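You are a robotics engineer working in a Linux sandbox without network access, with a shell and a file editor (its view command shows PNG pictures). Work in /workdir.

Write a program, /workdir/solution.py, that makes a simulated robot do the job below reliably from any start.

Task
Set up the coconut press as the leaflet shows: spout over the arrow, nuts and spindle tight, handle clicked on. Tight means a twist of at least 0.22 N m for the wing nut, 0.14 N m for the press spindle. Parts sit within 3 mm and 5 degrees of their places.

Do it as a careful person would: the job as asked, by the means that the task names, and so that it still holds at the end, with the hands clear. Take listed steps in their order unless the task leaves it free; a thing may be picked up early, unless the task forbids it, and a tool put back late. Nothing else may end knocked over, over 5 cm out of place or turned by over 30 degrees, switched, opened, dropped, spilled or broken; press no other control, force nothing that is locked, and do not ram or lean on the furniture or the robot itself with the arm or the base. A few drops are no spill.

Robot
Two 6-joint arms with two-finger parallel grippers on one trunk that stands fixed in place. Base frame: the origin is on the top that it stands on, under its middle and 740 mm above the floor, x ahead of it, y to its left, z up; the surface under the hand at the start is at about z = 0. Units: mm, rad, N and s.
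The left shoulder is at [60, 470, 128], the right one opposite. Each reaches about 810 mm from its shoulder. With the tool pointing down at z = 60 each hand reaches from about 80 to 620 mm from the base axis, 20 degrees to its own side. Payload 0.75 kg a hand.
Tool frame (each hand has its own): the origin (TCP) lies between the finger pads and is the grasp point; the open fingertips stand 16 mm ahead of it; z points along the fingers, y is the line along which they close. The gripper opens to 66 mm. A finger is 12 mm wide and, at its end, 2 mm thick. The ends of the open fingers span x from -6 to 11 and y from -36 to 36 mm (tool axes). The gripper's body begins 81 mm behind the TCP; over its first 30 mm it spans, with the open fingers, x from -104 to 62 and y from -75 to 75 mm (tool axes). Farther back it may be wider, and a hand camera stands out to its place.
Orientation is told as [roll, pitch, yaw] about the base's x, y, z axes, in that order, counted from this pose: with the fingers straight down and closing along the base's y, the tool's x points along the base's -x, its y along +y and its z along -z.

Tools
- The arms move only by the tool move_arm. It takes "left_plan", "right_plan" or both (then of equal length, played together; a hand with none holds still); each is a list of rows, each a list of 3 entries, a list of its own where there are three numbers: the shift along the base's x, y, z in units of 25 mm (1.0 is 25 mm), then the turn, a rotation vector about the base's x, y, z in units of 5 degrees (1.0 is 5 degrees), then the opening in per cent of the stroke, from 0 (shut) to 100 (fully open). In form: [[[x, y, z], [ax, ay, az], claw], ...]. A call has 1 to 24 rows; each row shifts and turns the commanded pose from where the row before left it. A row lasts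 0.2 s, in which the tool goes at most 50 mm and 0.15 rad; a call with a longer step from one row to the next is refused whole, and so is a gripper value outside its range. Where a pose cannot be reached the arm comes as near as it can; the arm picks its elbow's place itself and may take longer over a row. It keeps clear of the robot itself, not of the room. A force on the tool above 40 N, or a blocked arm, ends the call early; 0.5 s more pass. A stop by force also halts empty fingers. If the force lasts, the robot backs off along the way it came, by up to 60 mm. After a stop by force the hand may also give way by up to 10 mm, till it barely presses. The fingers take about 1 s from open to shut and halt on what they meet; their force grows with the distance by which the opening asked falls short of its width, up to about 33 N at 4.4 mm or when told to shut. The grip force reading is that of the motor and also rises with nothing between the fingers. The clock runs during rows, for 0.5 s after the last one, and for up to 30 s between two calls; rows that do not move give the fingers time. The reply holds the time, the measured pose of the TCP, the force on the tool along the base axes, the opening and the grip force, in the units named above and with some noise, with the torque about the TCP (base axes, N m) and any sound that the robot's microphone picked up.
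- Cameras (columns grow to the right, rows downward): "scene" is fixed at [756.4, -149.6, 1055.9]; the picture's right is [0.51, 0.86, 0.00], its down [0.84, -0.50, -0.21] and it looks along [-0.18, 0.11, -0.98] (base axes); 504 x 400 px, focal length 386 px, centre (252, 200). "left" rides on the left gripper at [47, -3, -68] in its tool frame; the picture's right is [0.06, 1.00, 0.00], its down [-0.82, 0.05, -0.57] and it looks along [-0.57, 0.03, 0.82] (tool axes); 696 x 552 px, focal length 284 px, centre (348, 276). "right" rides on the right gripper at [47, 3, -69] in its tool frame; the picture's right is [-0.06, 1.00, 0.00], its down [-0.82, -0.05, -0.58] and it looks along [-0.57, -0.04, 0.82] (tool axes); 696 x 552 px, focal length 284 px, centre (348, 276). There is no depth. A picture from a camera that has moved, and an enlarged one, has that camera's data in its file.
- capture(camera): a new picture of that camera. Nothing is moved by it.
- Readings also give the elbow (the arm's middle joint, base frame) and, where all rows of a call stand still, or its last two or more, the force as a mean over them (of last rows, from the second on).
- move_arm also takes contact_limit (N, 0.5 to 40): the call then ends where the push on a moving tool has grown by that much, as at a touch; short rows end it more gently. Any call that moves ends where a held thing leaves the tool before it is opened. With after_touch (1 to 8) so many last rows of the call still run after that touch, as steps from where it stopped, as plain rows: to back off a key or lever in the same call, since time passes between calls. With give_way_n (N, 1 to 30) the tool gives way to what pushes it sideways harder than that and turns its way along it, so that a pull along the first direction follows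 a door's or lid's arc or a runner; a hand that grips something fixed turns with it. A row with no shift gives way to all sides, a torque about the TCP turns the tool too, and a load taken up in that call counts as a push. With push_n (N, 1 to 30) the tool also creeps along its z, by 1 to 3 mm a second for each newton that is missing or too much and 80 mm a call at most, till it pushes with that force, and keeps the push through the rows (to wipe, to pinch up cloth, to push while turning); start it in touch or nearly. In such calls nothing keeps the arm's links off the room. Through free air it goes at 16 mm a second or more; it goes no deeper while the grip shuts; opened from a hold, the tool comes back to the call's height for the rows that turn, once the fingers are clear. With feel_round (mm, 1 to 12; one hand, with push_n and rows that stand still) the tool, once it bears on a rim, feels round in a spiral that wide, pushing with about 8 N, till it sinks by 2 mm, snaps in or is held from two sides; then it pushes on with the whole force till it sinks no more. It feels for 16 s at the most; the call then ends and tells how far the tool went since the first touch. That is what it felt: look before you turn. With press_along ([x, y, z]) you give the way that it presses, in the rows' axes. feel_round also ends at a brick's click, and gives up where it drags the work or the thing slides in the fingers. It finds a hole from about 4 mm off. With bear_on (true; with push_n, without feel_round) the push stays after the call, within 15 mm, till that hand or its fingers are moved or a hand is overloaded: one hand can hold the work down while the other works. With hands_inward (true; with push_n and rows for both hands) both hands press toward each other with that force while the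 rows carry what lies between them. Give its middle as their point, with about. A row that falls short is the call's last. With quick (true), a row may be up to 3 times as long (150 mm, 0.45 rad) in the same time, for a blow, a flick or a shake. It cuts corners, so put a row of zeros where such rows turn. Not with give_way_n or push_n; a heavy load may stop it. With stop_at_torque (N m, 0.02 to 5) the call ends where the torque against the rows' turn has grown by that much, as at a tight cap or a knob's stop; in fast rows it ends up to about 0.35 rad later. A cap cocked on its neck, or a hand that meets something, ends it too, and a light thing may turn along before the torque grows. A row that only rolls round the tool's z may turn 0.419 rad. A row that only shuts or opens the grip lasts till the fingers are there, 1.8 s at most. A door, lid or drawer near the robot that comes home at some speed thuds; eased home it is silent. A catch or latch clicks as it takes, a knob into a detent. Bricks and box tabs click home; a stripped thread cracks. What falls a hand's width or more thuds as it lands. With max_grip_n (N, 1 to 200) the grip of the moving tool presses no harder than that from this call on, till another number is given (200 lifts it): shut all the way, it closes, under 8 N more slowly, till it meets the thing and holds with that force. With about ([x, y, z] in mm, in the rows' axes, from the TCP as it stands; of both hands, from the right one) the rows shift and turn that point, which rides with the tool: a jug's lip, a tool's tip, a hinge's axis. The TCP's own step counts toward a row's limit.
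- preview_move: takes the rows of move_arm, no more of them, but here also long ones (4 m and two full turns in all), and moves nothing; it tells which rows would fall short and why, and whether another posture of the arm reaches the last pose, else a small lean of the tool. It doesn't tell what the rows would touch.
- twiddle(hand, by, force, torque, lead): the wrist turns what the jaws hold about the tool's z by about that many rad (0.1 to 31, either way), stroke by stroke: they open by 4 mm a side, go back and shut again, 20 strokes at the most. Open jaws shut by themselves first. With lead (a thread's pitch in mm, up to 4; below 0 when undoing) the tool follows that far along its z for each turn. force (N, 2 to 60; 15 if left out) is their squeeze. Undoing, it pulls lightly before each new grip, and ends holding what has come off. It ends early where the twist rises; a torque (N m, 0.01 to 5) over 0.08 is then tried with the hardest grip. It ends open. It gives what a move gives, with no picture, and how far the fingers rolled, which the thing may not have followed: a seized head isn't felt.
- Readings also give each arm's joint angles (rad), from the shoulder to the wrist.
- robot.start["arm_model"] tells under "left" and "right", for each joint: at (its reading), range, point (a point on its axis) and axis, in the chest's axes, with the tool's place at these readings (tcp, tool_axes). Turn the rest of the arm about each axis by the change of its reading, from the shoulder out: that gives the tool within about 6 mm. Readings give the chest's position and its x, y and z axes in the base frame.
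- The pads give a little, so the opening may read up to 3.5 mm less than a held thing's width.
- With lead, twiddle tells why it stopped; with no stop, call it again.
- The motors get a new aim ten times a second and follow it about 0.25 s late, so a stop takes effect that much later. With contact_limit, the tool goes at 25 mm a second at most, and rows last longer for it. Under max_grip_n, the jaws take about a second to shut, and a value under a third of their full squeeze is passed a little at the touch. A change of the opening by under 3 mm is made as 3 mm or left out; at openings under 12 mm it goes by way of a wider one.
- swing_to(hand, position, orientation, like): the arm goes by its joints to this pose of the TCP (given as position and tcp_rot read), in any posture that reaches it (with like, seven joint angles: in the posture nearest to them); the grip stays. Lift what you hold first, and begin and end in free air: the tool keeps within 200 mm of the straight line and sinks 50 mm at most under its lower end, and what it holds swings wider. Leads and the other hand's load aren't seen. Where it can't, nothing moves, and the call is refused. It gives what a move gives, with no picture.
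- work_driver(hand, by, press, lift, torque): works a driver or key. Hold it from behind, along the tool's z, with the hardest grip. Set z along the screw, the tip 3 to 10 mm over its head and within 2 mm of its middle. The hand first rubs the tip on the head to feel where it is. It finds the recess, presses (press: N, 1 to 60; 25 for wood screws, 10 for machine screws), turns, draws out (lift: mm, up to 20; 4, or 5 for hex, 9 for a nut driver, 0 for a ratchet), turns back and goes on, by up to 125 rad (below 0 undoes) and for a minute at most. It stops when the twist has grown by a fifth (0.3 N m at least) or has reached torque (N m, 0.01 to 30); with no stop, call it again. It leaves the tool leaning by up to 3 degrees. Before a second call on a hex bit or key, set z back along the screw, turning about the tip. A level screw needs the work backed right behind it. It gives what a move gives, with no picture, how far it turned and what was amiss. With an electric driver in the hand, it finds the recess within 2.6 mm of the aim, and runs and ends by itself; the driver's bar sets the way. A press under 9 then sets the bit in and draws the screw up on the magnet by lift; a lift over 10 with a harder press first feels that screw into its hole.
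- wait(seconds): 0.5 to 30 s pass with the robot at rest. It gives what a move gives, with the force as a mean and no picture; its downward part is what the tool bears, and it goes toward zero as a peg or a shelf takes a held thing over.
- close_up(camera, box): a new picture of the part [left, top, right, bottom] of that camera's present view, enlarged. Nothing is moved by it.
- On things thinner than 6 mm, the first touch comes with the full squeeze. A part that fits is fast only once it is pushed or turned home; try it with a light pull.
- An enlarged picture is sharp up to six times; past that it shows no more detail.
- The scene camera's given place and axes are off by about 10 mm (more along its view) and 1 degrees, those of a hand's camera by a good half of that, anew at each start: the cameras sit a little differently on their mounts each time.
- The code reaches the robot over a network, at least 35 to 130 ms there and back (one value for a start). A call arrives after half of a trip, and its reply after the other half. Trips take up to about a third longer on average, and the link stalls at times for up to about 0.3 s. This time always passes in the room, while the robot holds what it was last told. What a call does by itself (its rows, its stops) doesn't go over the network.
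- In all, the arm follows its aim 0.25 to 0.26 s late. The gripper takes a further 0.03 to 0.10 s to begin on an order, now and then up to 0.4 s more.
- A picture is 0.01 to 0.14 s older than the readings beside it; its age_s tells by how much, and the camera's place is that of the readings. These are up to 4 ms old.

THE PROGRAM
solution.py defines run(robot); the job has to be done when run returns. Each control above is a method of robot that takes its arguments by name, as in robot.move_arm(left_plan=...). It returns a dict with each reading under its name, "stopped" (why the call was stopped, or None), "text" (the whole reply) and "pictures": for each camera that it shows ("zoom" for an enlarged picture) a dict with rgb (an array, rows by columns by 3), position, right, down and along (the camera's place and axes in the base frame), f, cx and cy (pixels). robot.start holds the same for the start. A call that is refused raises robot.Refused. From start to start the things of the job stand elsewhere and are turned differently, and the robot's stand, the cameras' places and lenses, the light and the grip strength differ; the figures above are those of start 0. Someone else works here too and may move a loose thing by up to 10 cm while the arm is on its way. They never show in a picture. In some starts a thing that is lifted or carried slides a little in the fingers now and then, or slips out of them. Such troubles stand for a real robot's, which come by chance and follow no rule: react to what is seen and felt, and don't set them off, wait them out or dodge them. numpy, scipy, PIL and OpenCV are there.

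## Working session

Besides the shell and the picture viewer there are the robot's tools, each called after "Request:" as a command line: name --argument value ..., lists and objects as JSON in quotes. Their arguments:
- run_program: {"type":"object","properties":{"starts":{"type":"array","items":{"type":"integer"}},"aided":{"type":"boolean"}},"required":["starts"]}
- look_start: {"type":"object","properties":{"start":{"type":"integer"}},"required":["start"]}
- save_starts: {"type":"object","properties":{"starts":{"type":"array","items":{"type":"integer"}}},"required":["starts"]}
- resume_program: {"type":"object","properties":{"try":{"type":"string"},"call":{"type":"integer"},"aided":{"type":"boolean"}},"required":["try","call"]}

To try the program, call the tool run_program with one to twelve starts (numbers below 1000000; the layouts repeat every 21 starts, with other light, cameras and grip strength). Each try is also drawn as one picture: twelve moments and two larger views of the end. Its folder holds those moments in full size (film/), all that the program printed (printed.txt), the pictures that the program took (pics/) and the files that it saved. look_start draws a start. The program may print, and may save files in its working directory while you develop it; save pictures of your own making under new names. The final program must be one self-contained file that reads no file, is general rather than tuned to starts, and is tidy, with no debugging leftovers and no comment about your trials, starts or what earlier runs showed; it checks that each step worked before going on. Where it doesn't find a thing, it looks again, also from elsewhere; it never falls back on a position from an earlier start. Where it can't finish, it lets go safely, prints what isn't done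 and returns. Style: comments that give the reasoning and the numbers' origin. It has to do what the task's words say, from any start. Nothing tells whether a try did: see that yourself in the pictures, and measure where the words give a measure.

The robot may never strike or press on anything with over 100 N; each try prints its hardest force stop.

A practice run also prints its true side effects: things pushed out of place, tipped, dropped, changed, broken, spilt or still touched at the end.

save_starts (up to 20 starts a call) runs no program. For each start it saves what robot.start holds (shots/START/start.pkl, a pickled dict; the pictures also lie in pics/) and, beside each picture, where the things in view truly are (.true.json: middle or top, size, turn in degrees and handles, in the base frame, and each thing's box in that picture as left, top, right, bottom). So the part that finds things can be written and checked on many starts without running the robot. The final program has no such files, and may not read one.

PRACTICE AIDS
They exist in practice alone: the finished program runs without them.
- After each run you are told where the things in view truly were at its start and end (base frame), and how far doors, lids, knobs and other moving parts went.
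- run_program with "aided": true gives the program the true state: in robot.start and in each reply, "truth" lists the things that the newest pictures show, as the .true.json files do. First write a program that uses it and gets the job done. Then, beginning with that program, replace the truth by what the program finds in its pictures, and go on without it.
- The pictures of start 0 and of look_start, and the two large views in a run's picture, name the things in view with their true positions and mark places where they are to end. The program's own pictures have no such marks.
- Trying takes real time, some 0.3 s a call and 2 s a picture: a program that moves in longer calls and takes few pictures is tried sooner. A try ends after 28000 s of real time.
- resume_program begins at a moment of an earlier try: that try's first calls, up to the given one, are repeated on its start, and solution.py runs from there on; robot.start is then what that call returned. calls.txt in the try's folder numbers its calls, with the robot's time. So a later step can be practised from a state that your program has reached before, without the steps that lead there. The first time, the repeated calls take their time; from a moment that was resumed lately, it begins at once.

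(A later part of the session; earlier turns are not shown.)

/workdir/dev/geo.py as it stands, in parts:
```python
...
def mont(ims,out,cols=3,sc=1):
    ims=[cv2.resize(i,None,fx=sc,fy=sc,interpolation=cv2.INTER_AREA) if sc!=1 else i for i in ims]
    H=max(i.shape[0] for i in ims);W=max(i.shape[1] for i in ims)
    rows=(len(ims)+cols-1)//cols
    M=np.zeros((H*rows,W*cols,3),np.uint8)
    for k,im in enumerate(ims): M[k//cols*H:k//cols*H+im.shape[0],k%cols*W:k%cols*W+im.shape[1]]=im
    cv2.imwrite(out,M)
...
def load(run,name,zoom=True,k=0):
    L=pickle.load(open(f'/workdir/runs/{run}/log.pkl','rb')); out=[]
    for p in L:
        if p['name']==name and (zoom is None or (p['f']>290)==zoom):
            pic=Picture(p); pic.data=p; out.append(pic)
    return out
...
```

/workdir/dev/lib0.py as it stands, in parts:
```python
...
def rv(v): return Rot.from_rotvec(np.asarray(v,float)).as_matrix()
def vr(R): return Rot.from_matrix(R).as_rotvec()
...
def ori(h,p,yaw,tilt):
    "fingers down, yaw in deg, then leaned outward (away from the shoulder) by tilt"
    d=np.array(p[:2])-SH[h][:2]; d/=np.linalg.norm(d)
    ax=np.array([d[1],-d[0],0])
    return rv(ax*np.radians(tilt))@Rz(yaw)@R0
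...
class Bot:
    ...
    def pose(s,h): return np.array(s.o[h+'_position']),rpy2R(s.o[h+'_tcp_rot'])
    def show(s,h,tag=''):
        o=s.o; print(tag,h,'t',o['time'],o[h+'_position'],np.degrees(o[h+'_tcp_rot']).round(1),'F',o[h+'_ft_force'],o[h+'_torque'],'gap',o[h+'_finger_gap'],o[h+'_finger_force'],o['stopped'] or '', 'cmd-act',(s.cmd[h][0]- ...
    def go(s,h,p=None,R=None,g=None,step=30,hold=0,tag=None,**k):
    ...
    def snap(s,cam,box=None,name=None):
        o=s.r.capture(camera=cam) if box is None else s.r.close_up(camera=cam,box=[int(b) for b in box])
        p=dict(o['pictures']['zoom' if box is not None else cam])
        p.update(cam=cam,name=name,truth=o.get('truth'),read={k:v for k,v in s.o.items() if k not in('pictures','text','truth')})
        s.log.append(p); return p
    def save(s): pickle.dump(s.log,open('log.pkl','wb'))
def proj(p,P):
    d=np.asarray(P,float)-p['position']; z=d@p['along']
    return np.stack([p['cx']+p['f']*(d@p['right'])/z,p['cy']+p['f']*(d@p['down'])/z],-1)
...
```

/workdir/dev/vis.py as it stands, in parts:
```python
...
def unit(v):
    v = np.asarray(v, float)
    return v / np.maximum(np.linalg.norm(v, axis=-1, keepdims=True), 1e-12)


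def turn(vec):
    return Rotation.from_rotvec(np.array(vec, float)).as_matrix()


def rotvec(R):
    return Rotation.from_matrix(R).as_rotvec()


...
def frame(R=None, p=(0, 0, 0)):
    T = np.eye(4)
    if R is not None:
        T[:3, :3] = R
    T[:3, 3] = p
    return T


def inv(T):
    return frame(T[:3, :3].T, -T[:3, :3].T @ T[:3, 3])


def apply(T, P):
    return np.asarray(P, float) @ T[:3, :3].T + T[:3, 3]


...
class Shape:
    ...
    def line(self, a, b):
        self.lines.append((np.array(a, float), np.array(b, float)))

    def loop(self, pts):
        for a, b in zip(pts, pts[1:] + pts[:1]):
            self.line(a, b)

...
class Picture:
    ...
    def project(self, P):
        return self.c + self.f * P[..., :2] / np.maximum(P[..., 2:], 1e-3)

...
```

View /workdir/tmp/a.png

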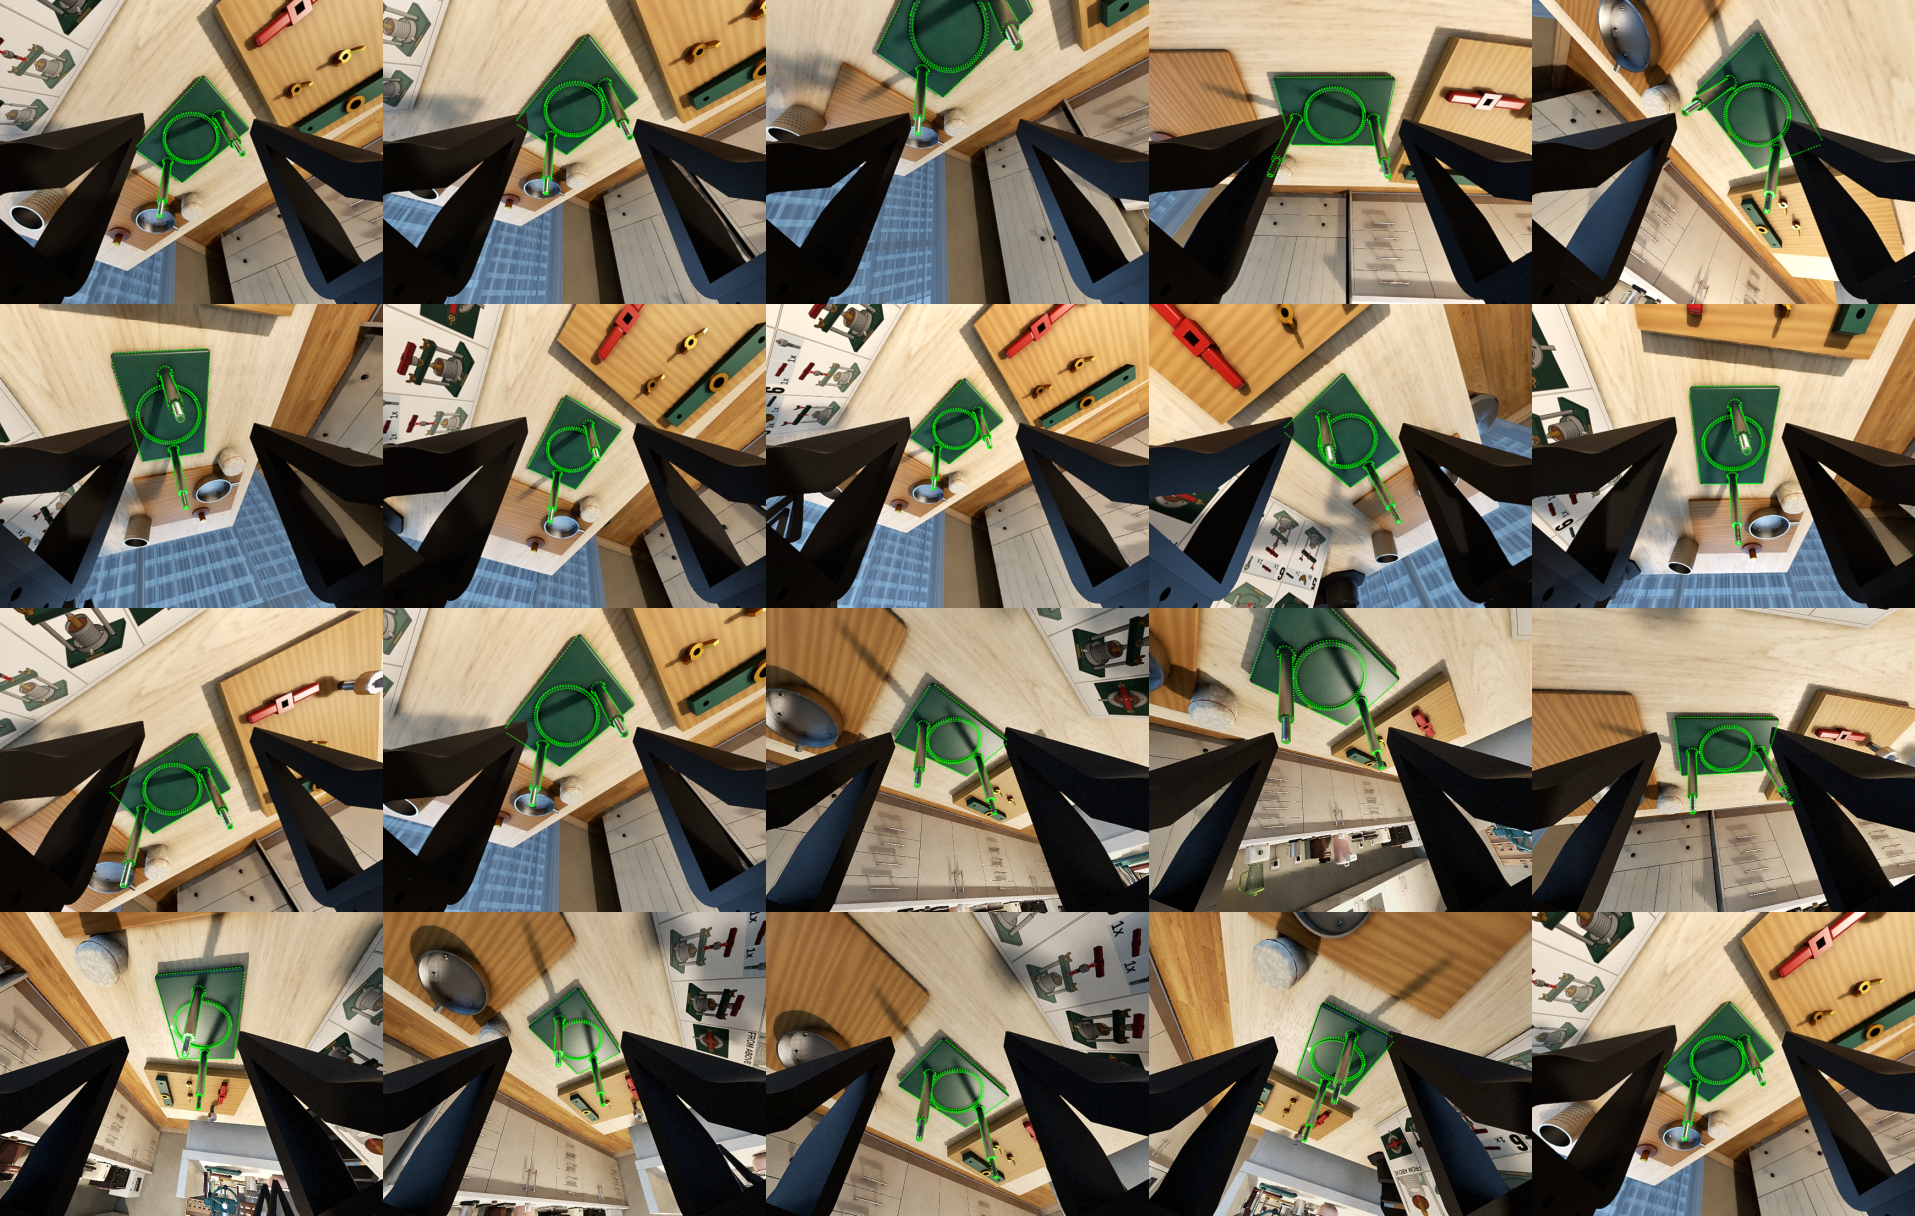

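```bash
cd /workdir/dev; cat > cal2.py <<'E'
from geo import *
D=pickle.load(open('cal1.pkl','rb')); st=pickle.load(open('../shots/0/start.pkl','rb'))
R0=np.diag([-1.,1,-1])
def rpy2R(a): return Rotation.from_euler('xyz',a).as_matrix()@R0
J=[0,1,3,4,5,6]
def chain(h,q):
    m=st['arm_model'][h]; T=frame(None,(0,0,128)); ax=[];pt=[]
    for j in J:
        a=unit(m['axis'][j]); p=np.array(m['point'][j]); R=turn(a*(q[j]-m['at'][j]))
        ax.append(T[:3,:3]@a); pt.append(apply(T,p)); T=T@frame(R,p-R@p)
    return T@frame(Rotation.from_matrix(np.array(m['tool_axes']).T).as_matrix(),m['tcp']),np.array(ax),np.array(pt)
for h in('left','right'):
    d=[x for x in D if x['h']==h]
    for x in d:
        q=x['r'][h+'_joint angles']; T,x['ax'],x['pt']=chain(h,q); x['T']=frame(rpy2R(x['r'][h+'_tcp_rot']),x['r'][h+'_position'])
        x['mount']=inv(x['T'])@x['read']
    print(h,'fk err',np.abs([chain(h,x['r'][h+'_joint angles'])[0][:3,3]-x['T'][:3,3] for x in d]).max(0), d[0]['mount'][:3,3],np.std([x['mount'][:3,3] for x in d],0))
    def res(v,mode):
        out=[]
        for x in d:
            dq=v[:6].copy()
            if mode>=2:
                lever=np.cross(x['ax'],x['T'][:3,3]-x['pt'])[:,2]/300
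                dq+=v[12:18]*lever
            T=np.eye(4)
            for a,p,e in zip(x['ax'],x['pt'],np.radians(dq)): R=turn(a*e); T=T@frame(R,p-R@p)
            T=T@x['T']
            if mode>=1: T=T@frame(None,v[18:21]); T[:3,3]+=v[21:24]
            C=T@x['mount']@frame(turn(np.radians(v[6:9])),v[9:12])
            E=inv(x['C'])@C
            # error as seen at the base: position of base point, rotation
            P=np.array([500,50,60.]); e=apply(C,apply(inv(x['C']),P))-P
            out.append(np.r_[e,np.degrees(rotvec(C[:3,:3]@x['C'][:3,:3].T))*4])
        return np.array(out)
    for mode in(0,1,2):
        sd=np.r_[[3]*6,[.6]*3,[4]*3,[1]*6,[.01]*3,[10]*3]
        r=least_squares(lambda v:np.r_[res(v,mode).ravel(),v/sd],np.zeros(24),loss='soft_l1')
        e=res(r.x,mode); print(mode,r.x); print('   rms',np.sqrt((e**2).mean(0))/[1,1,1,4,4,4])
    print(e/[1,1,1,4,4,4])
E
python3 cal2.py
```

```text
left fk err [0.88 0.59 0.53] [ 46.59  -3.72 -68.04] [0.12 0.14 0.17]
0 [ 0.49  2.17 -2.87 -3.32  4.42 -3.82  0.14  0.09  0.24 -3.42  7.1  -2.95  0.    0.    0.    0.    0.    0.    0.    0.    0.    0.    0.    0.  ]
   rms [0.93 1.15 1.35 0.19 0.16 0.22]
1 [ 1.02  0.72 -1.37 -3.33  4.52 -3.31  0.04  0.11  0.27 -4.26  4.25 -1.36 -0.    0.    0.   -0.   -0.    0.   -0.   -0.   -0.    8.98 -1.29 -1.75]
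   rms [0.99 1.28 0.44 0.15 0.11 0.21]
2 [ 1.02  1.18 -1.86 -3.32  4.48 -3.3   0.04  0.11  0.27 -4.29  3.85 -0.59 -0.    0.15 -0.31 -0.16  0.   -0.01 -0.   -0.   -0.    8.28 -0.58 -0.04]
   rms [1.01 1.24 0.4  0.15 0.11 0.21]
[[ 0.41  0.01 -0.5  -0.18 -0.04 -0.36]
 [ 0.11 -0.3  -0.37  0.    0.12  0.01]
 [-0.45  0.06  0.33 -0.02  0.12  0.22]
 [ 0.27  0.07 -0.06 -0.1   0.16  0.14]
 [ 0.2   0.22 -0.1   0.23 -0.21  0.26]
 [-1.02  0.16 -0.08  0.1  -0.    0.17]
 [ 0.18  0.32 -0.    0.26 -0.07 -0.03]
 [ 0.09  0.11 -0.19  0.05  0.12 -0.08]
 [ 2.38 -5.59 -0.61  0.39  0.03 -0.56]
 [-0.43  0.34  0.67  0.23 -0.    0.05]
 [-0.12  0.13 -0.07 -0.05 -0.14 -0.28]
 [-0.07  0.02 -0.36 -0.12  0.04 -0.03]
 [ 0.11  0.11 -0.8  -0.01 -0.01 -0.15]
 [-0.35  0.07 -0.25 -0.05 -0.1  -0.03]
 [-0.15  0.01  0.18 -0.01 -0.06 -0.18]
 [-0.34 -0.09  0.54 -0.03 -0.09  0.08]
 [-0.23 -0.12 -0.08 -0.04  0.04  0.03]
 [-0.53 -0.05  0.42 -0.09  0.02  0.01]
 [-0.06 -0.23  0.56 -0.04 -0.03 -0.03]
 [-0.02 -0.31  0.62  0.04 -0.14  0.14]
 [ 3.65  0.5   0.15  0.2  -0.23  0.37]]
right fk err [0.62 0.65 0.74] [ 46.2    2.46 -69.26] [0.11 0.16 0.12]
0 [-1.23 -0.18  0.25  3.13  0.49  2.06 -0.43  0.12  0.11  3.05  0.17  1.67  0.    0.    0.    0.    0.    0.    0.    0.    0.    0.    0.    0.  ]
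   rms [0.36 0.78 0.54 0.25 0.1  0.13]
1 [-1.16 -0.25  0.51  3.13  0.33  2.11 -0.45  0.11  0.1   3.38 -0.25  2.15  0.   -0.    0.   -0.    0.   -0.   -0.    0.    0.    0.81 -0.62  1.29]
   rms [0.33 0.75 0.56 0.25 0.1  0.13]
2 [-1.16 -0.61  0.89  3.14  0.27  2.11 -0.46  0.1   0.09  3.43 -0.    1.72 -0.   -0.16  0.21  0.01  0.04  0.   -0.    0.    0.    1.02 -0.42  0.93]
   rms [0.33 0.73 0.56 0.24 0.11 0.12]
[[ 0.27  0.55 -0.35  0.05  0.05  0.1 ]
 [ 0.02 -0.19 -0.29 -0.01 -0.13  0.19]
 [-0.42 -0.54 -0.25  0.23 -0.07  0.08]
 [-0.21  1.42  0.05 -0.4   0.01 -0.03]
 [-0.4  -0.28  1.26 -0.31 -0.19 -0.22]
 [ 0.25  0.35 -0.39 -0.06  0.1  -0.04]
 [ 0.48 -0.96  0.4   0.3   0.11 -0.09]]
```

```bash
cd /workdir
cat > dev/t4.py <<'E'
J=[0,1,3,4,5,6]
def fk(m,q):
    R=np.eye(3); t=np.array([0,0,128.]); ax=[];pt=[]
    for j in J:
        a=np.array(m['axis'][j]); a/=np.linalg.norm(a); p=np.array(m['point'][j]); r=rv(a*(q[j]-m['at'][j]))
        ax.append(R@a); pt.append(R@p+t); t=t+R@(p-r@p); R=R@r
    return R@np.array(m['tcp'])+t, R@Rot.from_matrix(np.array(m['tool_axes']).T).as_matrix(),np.array(ax),np.array(pt)
def run(robot):
    b=Bot(robot); h='left'; m=robot.start['arm_model'][h]
    b.go(h,[400,160,200],ori(h,[400,160],-42,0),hold=3)
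    q0=np.array(b.o[h+'_joint angles']); out=[]
    qc=q0.copy()
    def to(q,hold=0):
        nonlocal qc
        p0,Ra,_,_=fk(m,qc); p1,Rb,_,_=fk(m,q); qc=q.copy()
        o=robot.move_arm(left_plan=[[list((p1-p0)/25),list(np.degrees(vr(Rb@Ra.T))/5),100]]+[[[0,0,0],[0,0,0],100]]*hold)
        qa=np.array(o[h+'_joint angles']); p,R,ax,pt=fk(m,qa)
        tau=np.cross(ax,(p-pt)/1000)@np.array(o[h+'_ft_force'])+ax@np.array(o[h+'_torque'])
        out.append((qc.copy(),qa,tau,o[h+'_position'],o[h+'_tcp_rot']))
    for j in J:
        for s in [1]*8+[-1]*16+[1]*12+[-1]*4:
            q=qc.copy(); q[j]+=s*0.004; to(q)
    for i in range(6): to(qc.copy(),hold=i)
    pickle.dump(out,open('fr.pkl','wb'))
E
cat dev/lib0.py dev/t4.py > solution.py
```

```text
(no output)
```

Request:
run_program --starts '[0,4]'

```text
start 0: the program ran to its end; ended at 196 s after 247 calls; force stops 0; side effects: none; picture: runs/009_start0/film.png
truly, at the start (base frame, mm): coconut press base middle [500.0, 50.0, 80.0], turned 90.0 degrees; drip pan middle [614.0, -185.0, 23.0], turned 90.0 degrees; pierced basket middle [363.0, -310.0, 40.0], turned 53.0 degrees; grated coconut bundle middle [635.0, -81.0, 28.0], turned 158.0 degrees; pressing plate middle [571.0, -330.0, 28.0], turned -142.0 degrees; cross beam middle [639.0, 299.0, 41.0], turned 84.0 degrees; wing nut middle [553.0, 243.0, 40.0], turned 84.0 degrees; wing nut middle [561.0, 318.0, 40.0], turned 84.0 degrees; press spindle middle [489.0, 396.0, 49.0], turned 84.0 degrees; red press handle middle [457.0, 289.0, 37.0], turned 84.0 degrees; coconut press leaflet middle [186.0, 49.0, 133.0], turned 89.0 degrees; press parts rack middle [542.0, 330.0, 15.0], turned 84.0 degrees; press parts board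 middle [544.0, -240.0, 5.0], turned 90.0 degrees
truly, at the end (base frame, mm): coconut press base middle [500.0, 50.0, 80.0], turned 90.0 degrees; drip pan middle [614.0, -185.0, 23.0], turned 90.0 degrees; pierced basket middle [363.0, -310.0, 40.0], turned 53.0 degrees; grated coconut bundle middle [635.0, -81.0, 28.0], turned 158.0 degrees; pressing plate middle [571.0, -330.0, 28.0], turned -142.0 degrees; cross beam middle [639.0, 299.0, 41.0], turned 84.0 degrees; wing nut middle [553.0, 243.0, 40.0], turned 84.0 degrees; wing nut middle [561.0, 318.0, 40.0], turned 84.0 degrees; press spindle middle [489.0, 396.0, 49.0], turned 84.0 degrees; red press handle middle [457.0, 289.0, 37.0], turned 84.0 degrees; coconut press leaflet middle [186.0, 49.0, 133.0], turned 89.0 degrees; press parts rack middle [542.0, 330.0, 15.0], turned 84.0 degrees; press parts board middle [544.0, -240.0, 5.0], turned 90.0 degrees

start 4: the program ran to its end; ended at 196 s after 247 calls; force stops 0; side effects: none; picture: runs/009_start4/film.png
truly, at the start (base frame, mm): coconut press base middle [534.0, 71.0, 80.0], turned 87.0 degrees; drip pan middle [618.0, -213.0, 23.0], turned 85.0 degrees; pierced basket middle [443.0, -345.0, 45.0], turned 11.0 degrees; grated coconut bundle middle [464.0, -194.0, 38.0], turned 85.0 degrees; pressing plate middle [562.0, -313.0, 28.0], turned -23.0 degrees; cross beam middle [659.0, 327.0, 41.0], turned 88.0 degrees; wing nut middle [576.0, 265.0, 40.0], turned 88.0 degrees; wing nut middle [579.0, 340.0, 40.0], turned 88.0 degrees; press spindle middle [502.0, 413.0, 49.0], turned 88.0 degrees; red press handle middle [478.0, 304.0, 37.0], turned 88.0 degrees; coconut press leaflet middle [190.0, 70.0,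 133.0], turned 83.0 degrees; press parts rack middle [560.0, 351.0, 15.0], turned 88.0 degrees; press parts board middle [543.0, -262.0, 5.0], turned 85.0 degrees
truly, at the end (base frame, mm): coconut press base middle [534.0, 71.0, 80.0], turned 87.0 degrees; drip pan middle [618.0, -213.0, 23.0], turned 85.0 degrees; pierced basket middle [443.0, -345.0, 45.0], turned 11.0 degrees; grated coconut bundle middle [464.0, -194.0, 38.0], turned 85.0 degrees; pressing plate middle [562.0, -313.0, 28.0], turned -23.0 degrees; cross beam middle [659.0, 327.0, 41.0], turned 88.0 degrees; wing nut middle [576.0, 265.0, 40.0], turned 88.0 degrees; wing nut middle [579.0, 340.0, 40.0], turned 88.0 degrees; press spindle middle [502.0, 413.0, 49.0], turned 88.0 degrees; red press handle middle [478.0, 304.0, 37.0], turned 88.0 degrees; coconut press leaflet middle [190.0, 70.0, 133.0], turned 83.0 degrees; press parts rack middle [560.0, 351.0, 15.0], turned 88.0 degrees; press parts board middle [543.0, -262.0, 5.0], turned 85.0 degrees
```

```bash
cd /workdir; ls runs | tail -2; cat > dev/plot.py <<'E'
import numpy as np,cv2
COL=[(255,0,0),(0,0,255),(0,150,0),(0,150,200),(200,0,200),(100,100,100)]
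def plot(series,title='',W=620,H=230):
    im=np.full((H,W,3),255,np.uint8); lo=min(np.min(s) for s in series); hi=max(np.max(s) for s in series)+1e-9
    n=max(len(s) for s in series)
    f=lambda i,v:(int(45+i*(W-50)/max(n-1,1)),int(H-10-(v-lo)/(hi-lo)*(H-30)))
    for v in np.linspace(lo,hi,5): cv2.line(im,f(0,v),f(n-1,v),(220,220,220)); cv2.putText(im,f'{v:.3g}',(0,f(0,v)[1]),0,0.35,(0,0,0))
    for s,c in zip(series,COL):
        pts=[f(i,v) for i,v in enumerate(s)]; cv2.polylines(im,[np.array(pts)],False,c)
        for p in pts: cv2.circle(im,p,2,c,-1)
    cv2.putText(im,title,(60,12),0,0.45,(0,0,0)); return im
E
cd dev; python3 - <<'E'
import pickle,glob,numpy as np,cv2
from plot import plot
rows=[]
for d in sorted(glob.glob('../runs/*/fr.pkl'))[-2:]:
    o=pickle.load(open(d,'rb')); qc=np.array([x[0] for x in o]); qa=np.array([x[1] for x in o]); tau=np.array([x[2] for x in o])
    ims=[]
    for k,j in enumerate([0,1,3,4,5,6]):
        s=slice(40*k,40*k+40); e=(qc[s,j]-qa[s,j]); K=np.polyfit(e,tau[s,k],1)
        ims.append(plot([1000*(qc[s,j]-qc[0,j]),1000*(qa[s,j]-qc[0,j]),tau[s,k]*10],f'j{j} K={K[0]:.1f}',W=330,H=300))
        print(j,K,e.min(),e.max(),tau[s,k].min(),tau[s,k].max(), np.std(tau[s,k]-np.polyval(K,e)))
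    rows.append(np.hstack(ims))
    print([x[3] for x in o[-7:]])
    rows.append(np.hstack([plot([1000*(qc[:,j]-qa[:,j])],f'j{j} cmd-act',W=330,H=200) for j in [0,1,3,4,5,6]]))
cv2.imwrite('../tmp/a.png',np.vstack(rows))
E
```

```text
009_start0
009_start4
0 [-13.84530665   0.06724665] -0.01100000000000001 0.008000000000000007 -0.39709484374975196 0.4683683700046631 0.20322126378032582
1 [-20.63420119  -0.10502338] -0.029000000000000026 0.0050000000000000044 -1.12155999034613 1.008391640660157 0.33070626458668073
3 [-120.78592475    1.44605449] 0.0030000000000001137 0.02300000000000013 -1.6703526776158844 1.4561760686407679 0.7354216745540135
4 [-8.5517809   0.01528274] -0.007 0.009000000000000008 -0.1725734197752962 0.1751025327415453 0.0748398405906188
5 [-71.24980265  -0.49172642] -0.014000000000000012 0.008000000000000007 -1.1306269871012868 0.6769229313929573 0.26135334808186156
6 [-5.4063028   0.03633849] -0.003999999999999999 0.018000000000000002 -0.07024495217769754 0.1014411214018066 0.027561962269924443
[[399.4, 159.5, 194.4], [399.3, 159.6, 194.4], [399.3, 159.6, 194.4], [399.3, 159.6, 194.4], [399.3, 159.6, 194.4], [399.3, 159.6, 194.4], [399.3, 159.6, 194.4]]
0 [-11.21307831  -0.09774702] -0.016000000000000014 0.0 -0.516387023690373 0.7429078970364652 0.22909064087256864
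1 [-26.90437883  -0.05703782] -0.025000000000000022 0.010000000000000009 -1.00690601054866 0.8857161641101812 0.34135394711499645
3 [-133.178652     -0.21978564] -0.007000000000000117 0.008000000000000007 -1.4258664265599512 1.134331859515874 0.6991016815027574
4 [-4.81081003 -0.01897403] -0.011999999999999999 0.0030000000000000027 -0.15789432442215343 0.32515937483918 0.09694841211135585
5 [-64.70075134  -0.07338952] -0.008000000000000007 0.01200000000000001 -1.0747586099091526 0.39660390686376856 0.26179782577276683
6 [-4.99541251  0.02681664] -0.002999999999999999 0.014000000000000002 -0.08918198163015044 0.06939316819691545 0.026828179988298447
[[398.9, 158.6, 195.6], [398.9, 158.6, 195.6], [398.9, 158.6, 195.6], [398.9, 158.6, 195.6], [398.9, 158.6, 195.6], [398.9, 158.6, 195.6], [398.9, 158.6, 195.6]]
```

View /workdir/tmp/a.png

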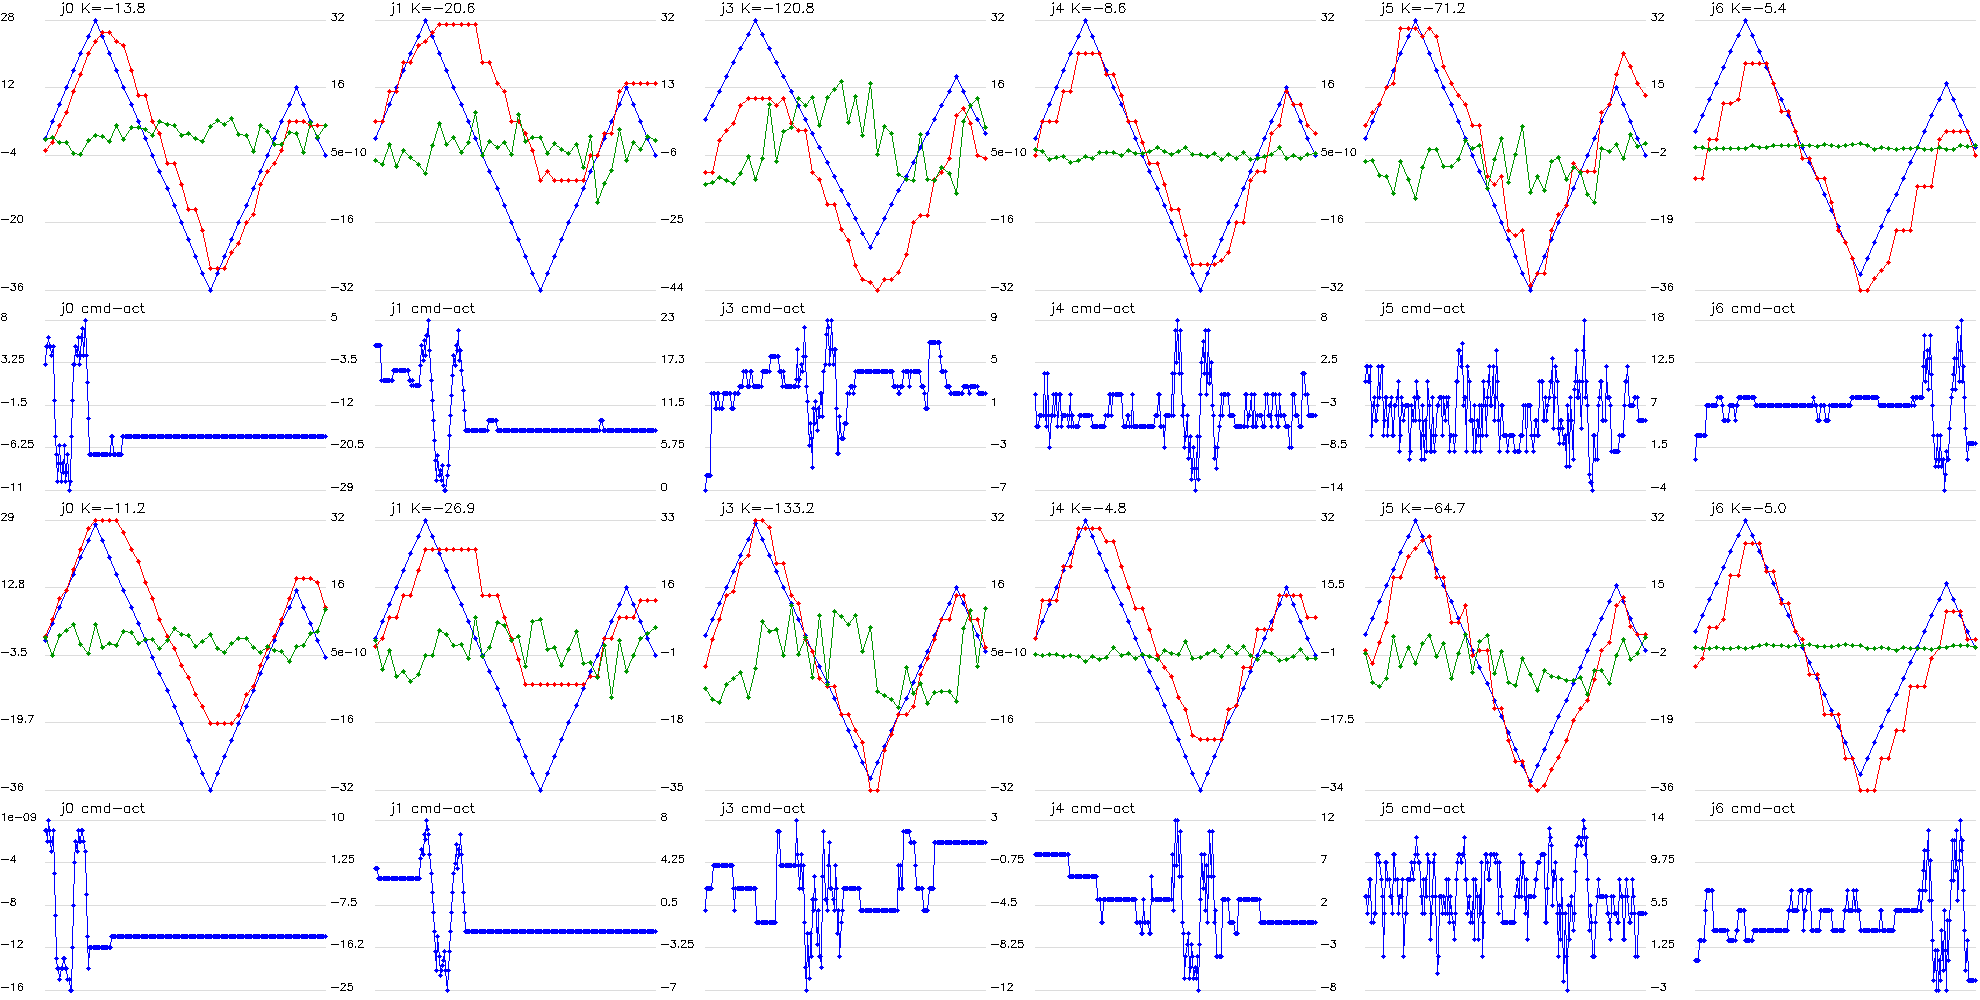

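```bash
cd /workdir
cat > dev/t5.py <<'E'
def run(robot):
    b=Bot(robot); h='right'; sc=robot.start['pictures']['scene']
    for r in range(560,660,10):
        p=np.array([60+r*0.8,-470+r*0.6,128.]); d=p-b.cmd[h][0]
        print(r,robot.preview_move(right_plan=[[list(d/25),[0,0,0],100]])['text'][:110])
    P=np.array([480,-350,200.]); b.go(h,[400,-500,260]); 
    v=sc['position']-(P+[0,0,50]); v/=np.linalg.norm(v)
    z=np.array([0,0,-1.]); z-=v*(z@v); z/=np.linalg.norm(z)
    for name,x in(('front',-v),('side',np.cross(v,z)),('side2',-np.cross(v,z))):
        R=np.stack([x,np.cross(z,x),z],1)
        b.go(h,P,R,hold=3,tag=name); p,Ra=b.pose(h); uv=proj(sc,p-70*Ra[:,2])
        b.snap('scene',[uv[0]-63,uv[1]-50,uv[0]+63,uv[1]+50],name=name)
    b.go(h,[450,-250,200],ori(h,[450,-250],30,-20),hold=3)
    for h in('right','left'):
      for g in (100,60,20):
        b.go(h,g=g,hold=6); b.snap(h,name='fingers'); b.snap(h,[174,140,522,416],name='fingers'); b.show(h)
    b.save()
E
cat dev/lib0.py dev/t5.py > solution.py
```

```text
(no output)
```

Request:
run_program --starts '[2]'

```text
start 2: the program ran to its end; ended at 26 s after 37 calls; force stops 0; side effects: none; picture: runs/010_start2/film.png
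truly, at the start (base frame, mm): coconut press base middle [511.0, 13.0, 80.0], turned 89.0 degrees; drip pan middle [574.0, -207.0, 23.0], turned -103.0 degrees; pierced basket middle [416.0, -317.0, 45.0], turned 13.0 degrees; grated coconut bundle middle [552.0, -352.0, 38.0], turned 175.0 degrees; pressing plate middle [639.0, -368.0, 28.0], turned -70.0 degrees; cross beam middle [630.0, 260.0, 41.0], turned 87.0 degrees; wing nut middle [548.0, 199.0, 40.0], turned 87.0 degrees; wing nut middle [551.0, 274.0, 40.0], turned 87.0 degrees; press spindle middle [474.0, 347.0, 49.0], turned 87.0 degrees; red press handle middle [449.0, 238.0, 37.0], turned 87.0 degrees; coconut press leaflet middle [172.0, 21.0, 133.0], turned 91.0 degrees; press parts rack middle [531.0, 285.0, 15.0], turned 87.0 degrees
truly, at the end (base frame, mm): coconut press base middle [511.0, 13.0, 80.0], turned 89.0 degrees; drip pan middle [574.0, -207.0, 23.0], turned -103.0 degrees; pierced basket middle [416.0, -317.0, 45.0], turned 13.0 degrees; grated coconut bundle middle [552.0, -352.0, 38.0], turned 175.0 degrees; pressing plate middle [639.0, -368.0, 28.0], turned -70.0 degrees; cross beam middle [630.0, 260.0, 41.0], turned 87.0 degrees; wing nut middle [548.0, 199.0, 40.0], turned 87.0 degrees; wing nut middle [551.0, 274.0, 40.0], turned 87.0 degrees; press spindle middle [474.0, 347.0, 49.0], turned 87.0 degrees; red press handle middle [449.0, 238.0, 37.0], turned 87.0 degrees; press parts board middle [530.0, -285.0, 5.0], turned 90.0 degrees; coconut press leaflet middle [172.0, 21.0, 133.0], turned 91.0 degrees; press parts rack middle [531.0, 285.0, 15.0], turned 87.0 degrees
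560 every row is in reach
570 every row is in reach
580 right hand would fall short: row 1 (row 1: the arm is stretched; short by 16.0 mm and 0.0 rad; no clear postur
590 right hand would fall short: row 1 (row 1: the arm is stretched; short by 29.0 mm and 0.0 rad; no clear postur
600 right hand would fall short: row 1 (row 1: the arm is stretched; short by 44.0 mm and 0.0 rad; no clear postur
610 right hand would fall short: row 1 (row 1: the arm is stretched; short by 57.0 mm and 0.0 rad; no clear postur
620 right hand would fall short: row 1 (row 1: the arm is stretched; short by 71.0 mm and 0.0 rad; no clear postur
630 right hand would fall short: row 1 (row 1: the arm is stretched; short by 84.0 mm and 0.0 rad; no clear postur
640 right hand would fall short: row 1 (row 1: the arm is stretched; short by 96.0 mm and 0.0 rad; no clear postur
650 right hand would fall short: row 1 (row 1: the arm is stretched; short by 110.0 mm and 0.0 rad; no clear postu
front right t 5.4 [476.1, -352.7, 197.1] [ -2.1 -29.6 -36.2] F [-3.7, -1.3, -1.3] [0.02, 0.05, 0.08] gap 65.9 0.1  cmd-act [3.9 2.7 2.9]
side right t 9.4 [476.3, -349.1, 197.4] [  28.5   -2.2 -126.7] F [-3.3, -1.6, -1.4] [-0.07, 0.0, 0.03] gap 65.9 0.1  cmd-act [ 3.7 -0.9  2.6]
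side2 right t 11.3 [477.5, -350.1, 198.0] [  27.4    5.3 -140.3] F [-3.1, -1.5, -1.2] [-0.03, 0.02, 0.03] gap 65.9 0.1  cmd-act [2.5 0.1 2. ]
 right t 14.2 [475.6, -343.7, 200.1] [  24.6    3.7 -142.8] F [-2.5, -2.1, -0.9] [0.01, 0.05, 0.03] gap 65.9 0.0  cmd-act [-25.6  93.7  -0.1]
 right t 16.7 [475.5, -343.9, 199.8] [  24.5    3.4 -142.9] F [-3.7, -1.6, -1.1] [0.02, -0.04, 0.06] gap 40.1 0.0  cmd-act [-25.5  93.9   0.2]
 right t 19.1 [475.9, -343.1, 199.7] [  24.4    3.7 -142.8] F [-0.9, -0.8, -0.6] [-0.03, 0.01, -0.05] gap 12.9 0.1  cmd-act [-25.9  93.1   0.3]
 left t 21.2 [337.8, 99.6, 218.3] [ 0.9  0.8 -0.4] F [0.4, -2.4, 2.1] [0.05, -0.01, 0.01] gap 65.9 0.0  cmd-act [0.  0.4 0.1]
 left t 23.7 [338.2, 100.1, 218.4] [ 1.   0.6 -0.4] F [1.1, -1.1, 0.5] [0.04, 0.06, -0.06] gap 40.1 0.0  cmd-act [-0.4 -0.1  0. ]
 left t 26.1 [337.2, 100.7, 218.3] [ 1.2  1.  -0.4] F [-0.9, 1.5, -0.5] [0.0, -0.02, 0.03] gap 12.9 0.0  cmd-act [ 0.6 -0.7  0.1]
```

```bash
cd /workdir; head -10 runs/010_start2/printed.txt; cd dev; cat > g3.py <<'E'
from geo import *
R0=np.diag([-1.,1,-1])
ims=[]
for n in('front','side','side2'):
    p=load('010_start2',n)[0]; r=p.data['read']
    T=inv(p.read)@frame(Rotation.from_euler('xyz',r['right_tcp_rot']).as_matrix()@R0,r['right_position'])
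    im=cv2.resize(np.clip(255*(p.rgb[:,:,::-1]/255.)**0.6,0,255).astype(np.uint8),None,fx=2,fy=2,interpolation=cv2.INTER_CUBIC)
    for a in range(-120,121,20):
        for z in range(-180,21,20):
            u=p.project(apply(T,[0,a,z] if n=='front' else [a,0,z]))*2
            cv2.circle(im,(int(u[0]),int(u[1])),2,(0,0,255) if a==0 or z==0 else (0,255,0),-1)
    ims.append(im[:,170:840])
mont(ims,'/workdir/tmp/a.png',3)
E
python3 g3.py
```

```text
560 every row is in reach
570 every row is in reach
580 right hand would fall short: row 1 (row 1: the arm is stretched; short by 16.0 mm and 0.0 rad; no clear postur
590 right hand would fall short: row 1 (row 1: the arm is stretched; short by 29.0 mm and 0.0 rad; no clear postur
600 right hand would fall short: row 1 (row 1: the arm is stretched; short by 44.0 mm and 0.0 rad; no clear postur
610 right hand would fall short: row 1 (row 1: the arm is stretched; short by 57.0 mm and 0.0 rad; no clear postur
620 right hand would fall short: row 1 (row 1: the arm is stretched; short by 71.0 mm and 0.0 rad; no clear postur
630 right hand would fall short: row 1 (row 1: the arm is stretched; short by 84.0 mm and 0.0 rad; no clear postur
640 right hand would fall short: row 1 (row 1: the arm is stretched; short by 96.0 mm and 0.0 rad; no clear postur
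650 right hand would fall short: row 1 (row 1: the arm is stretched; short by 110.0 mm and 0.0 rad; no clear postu
```

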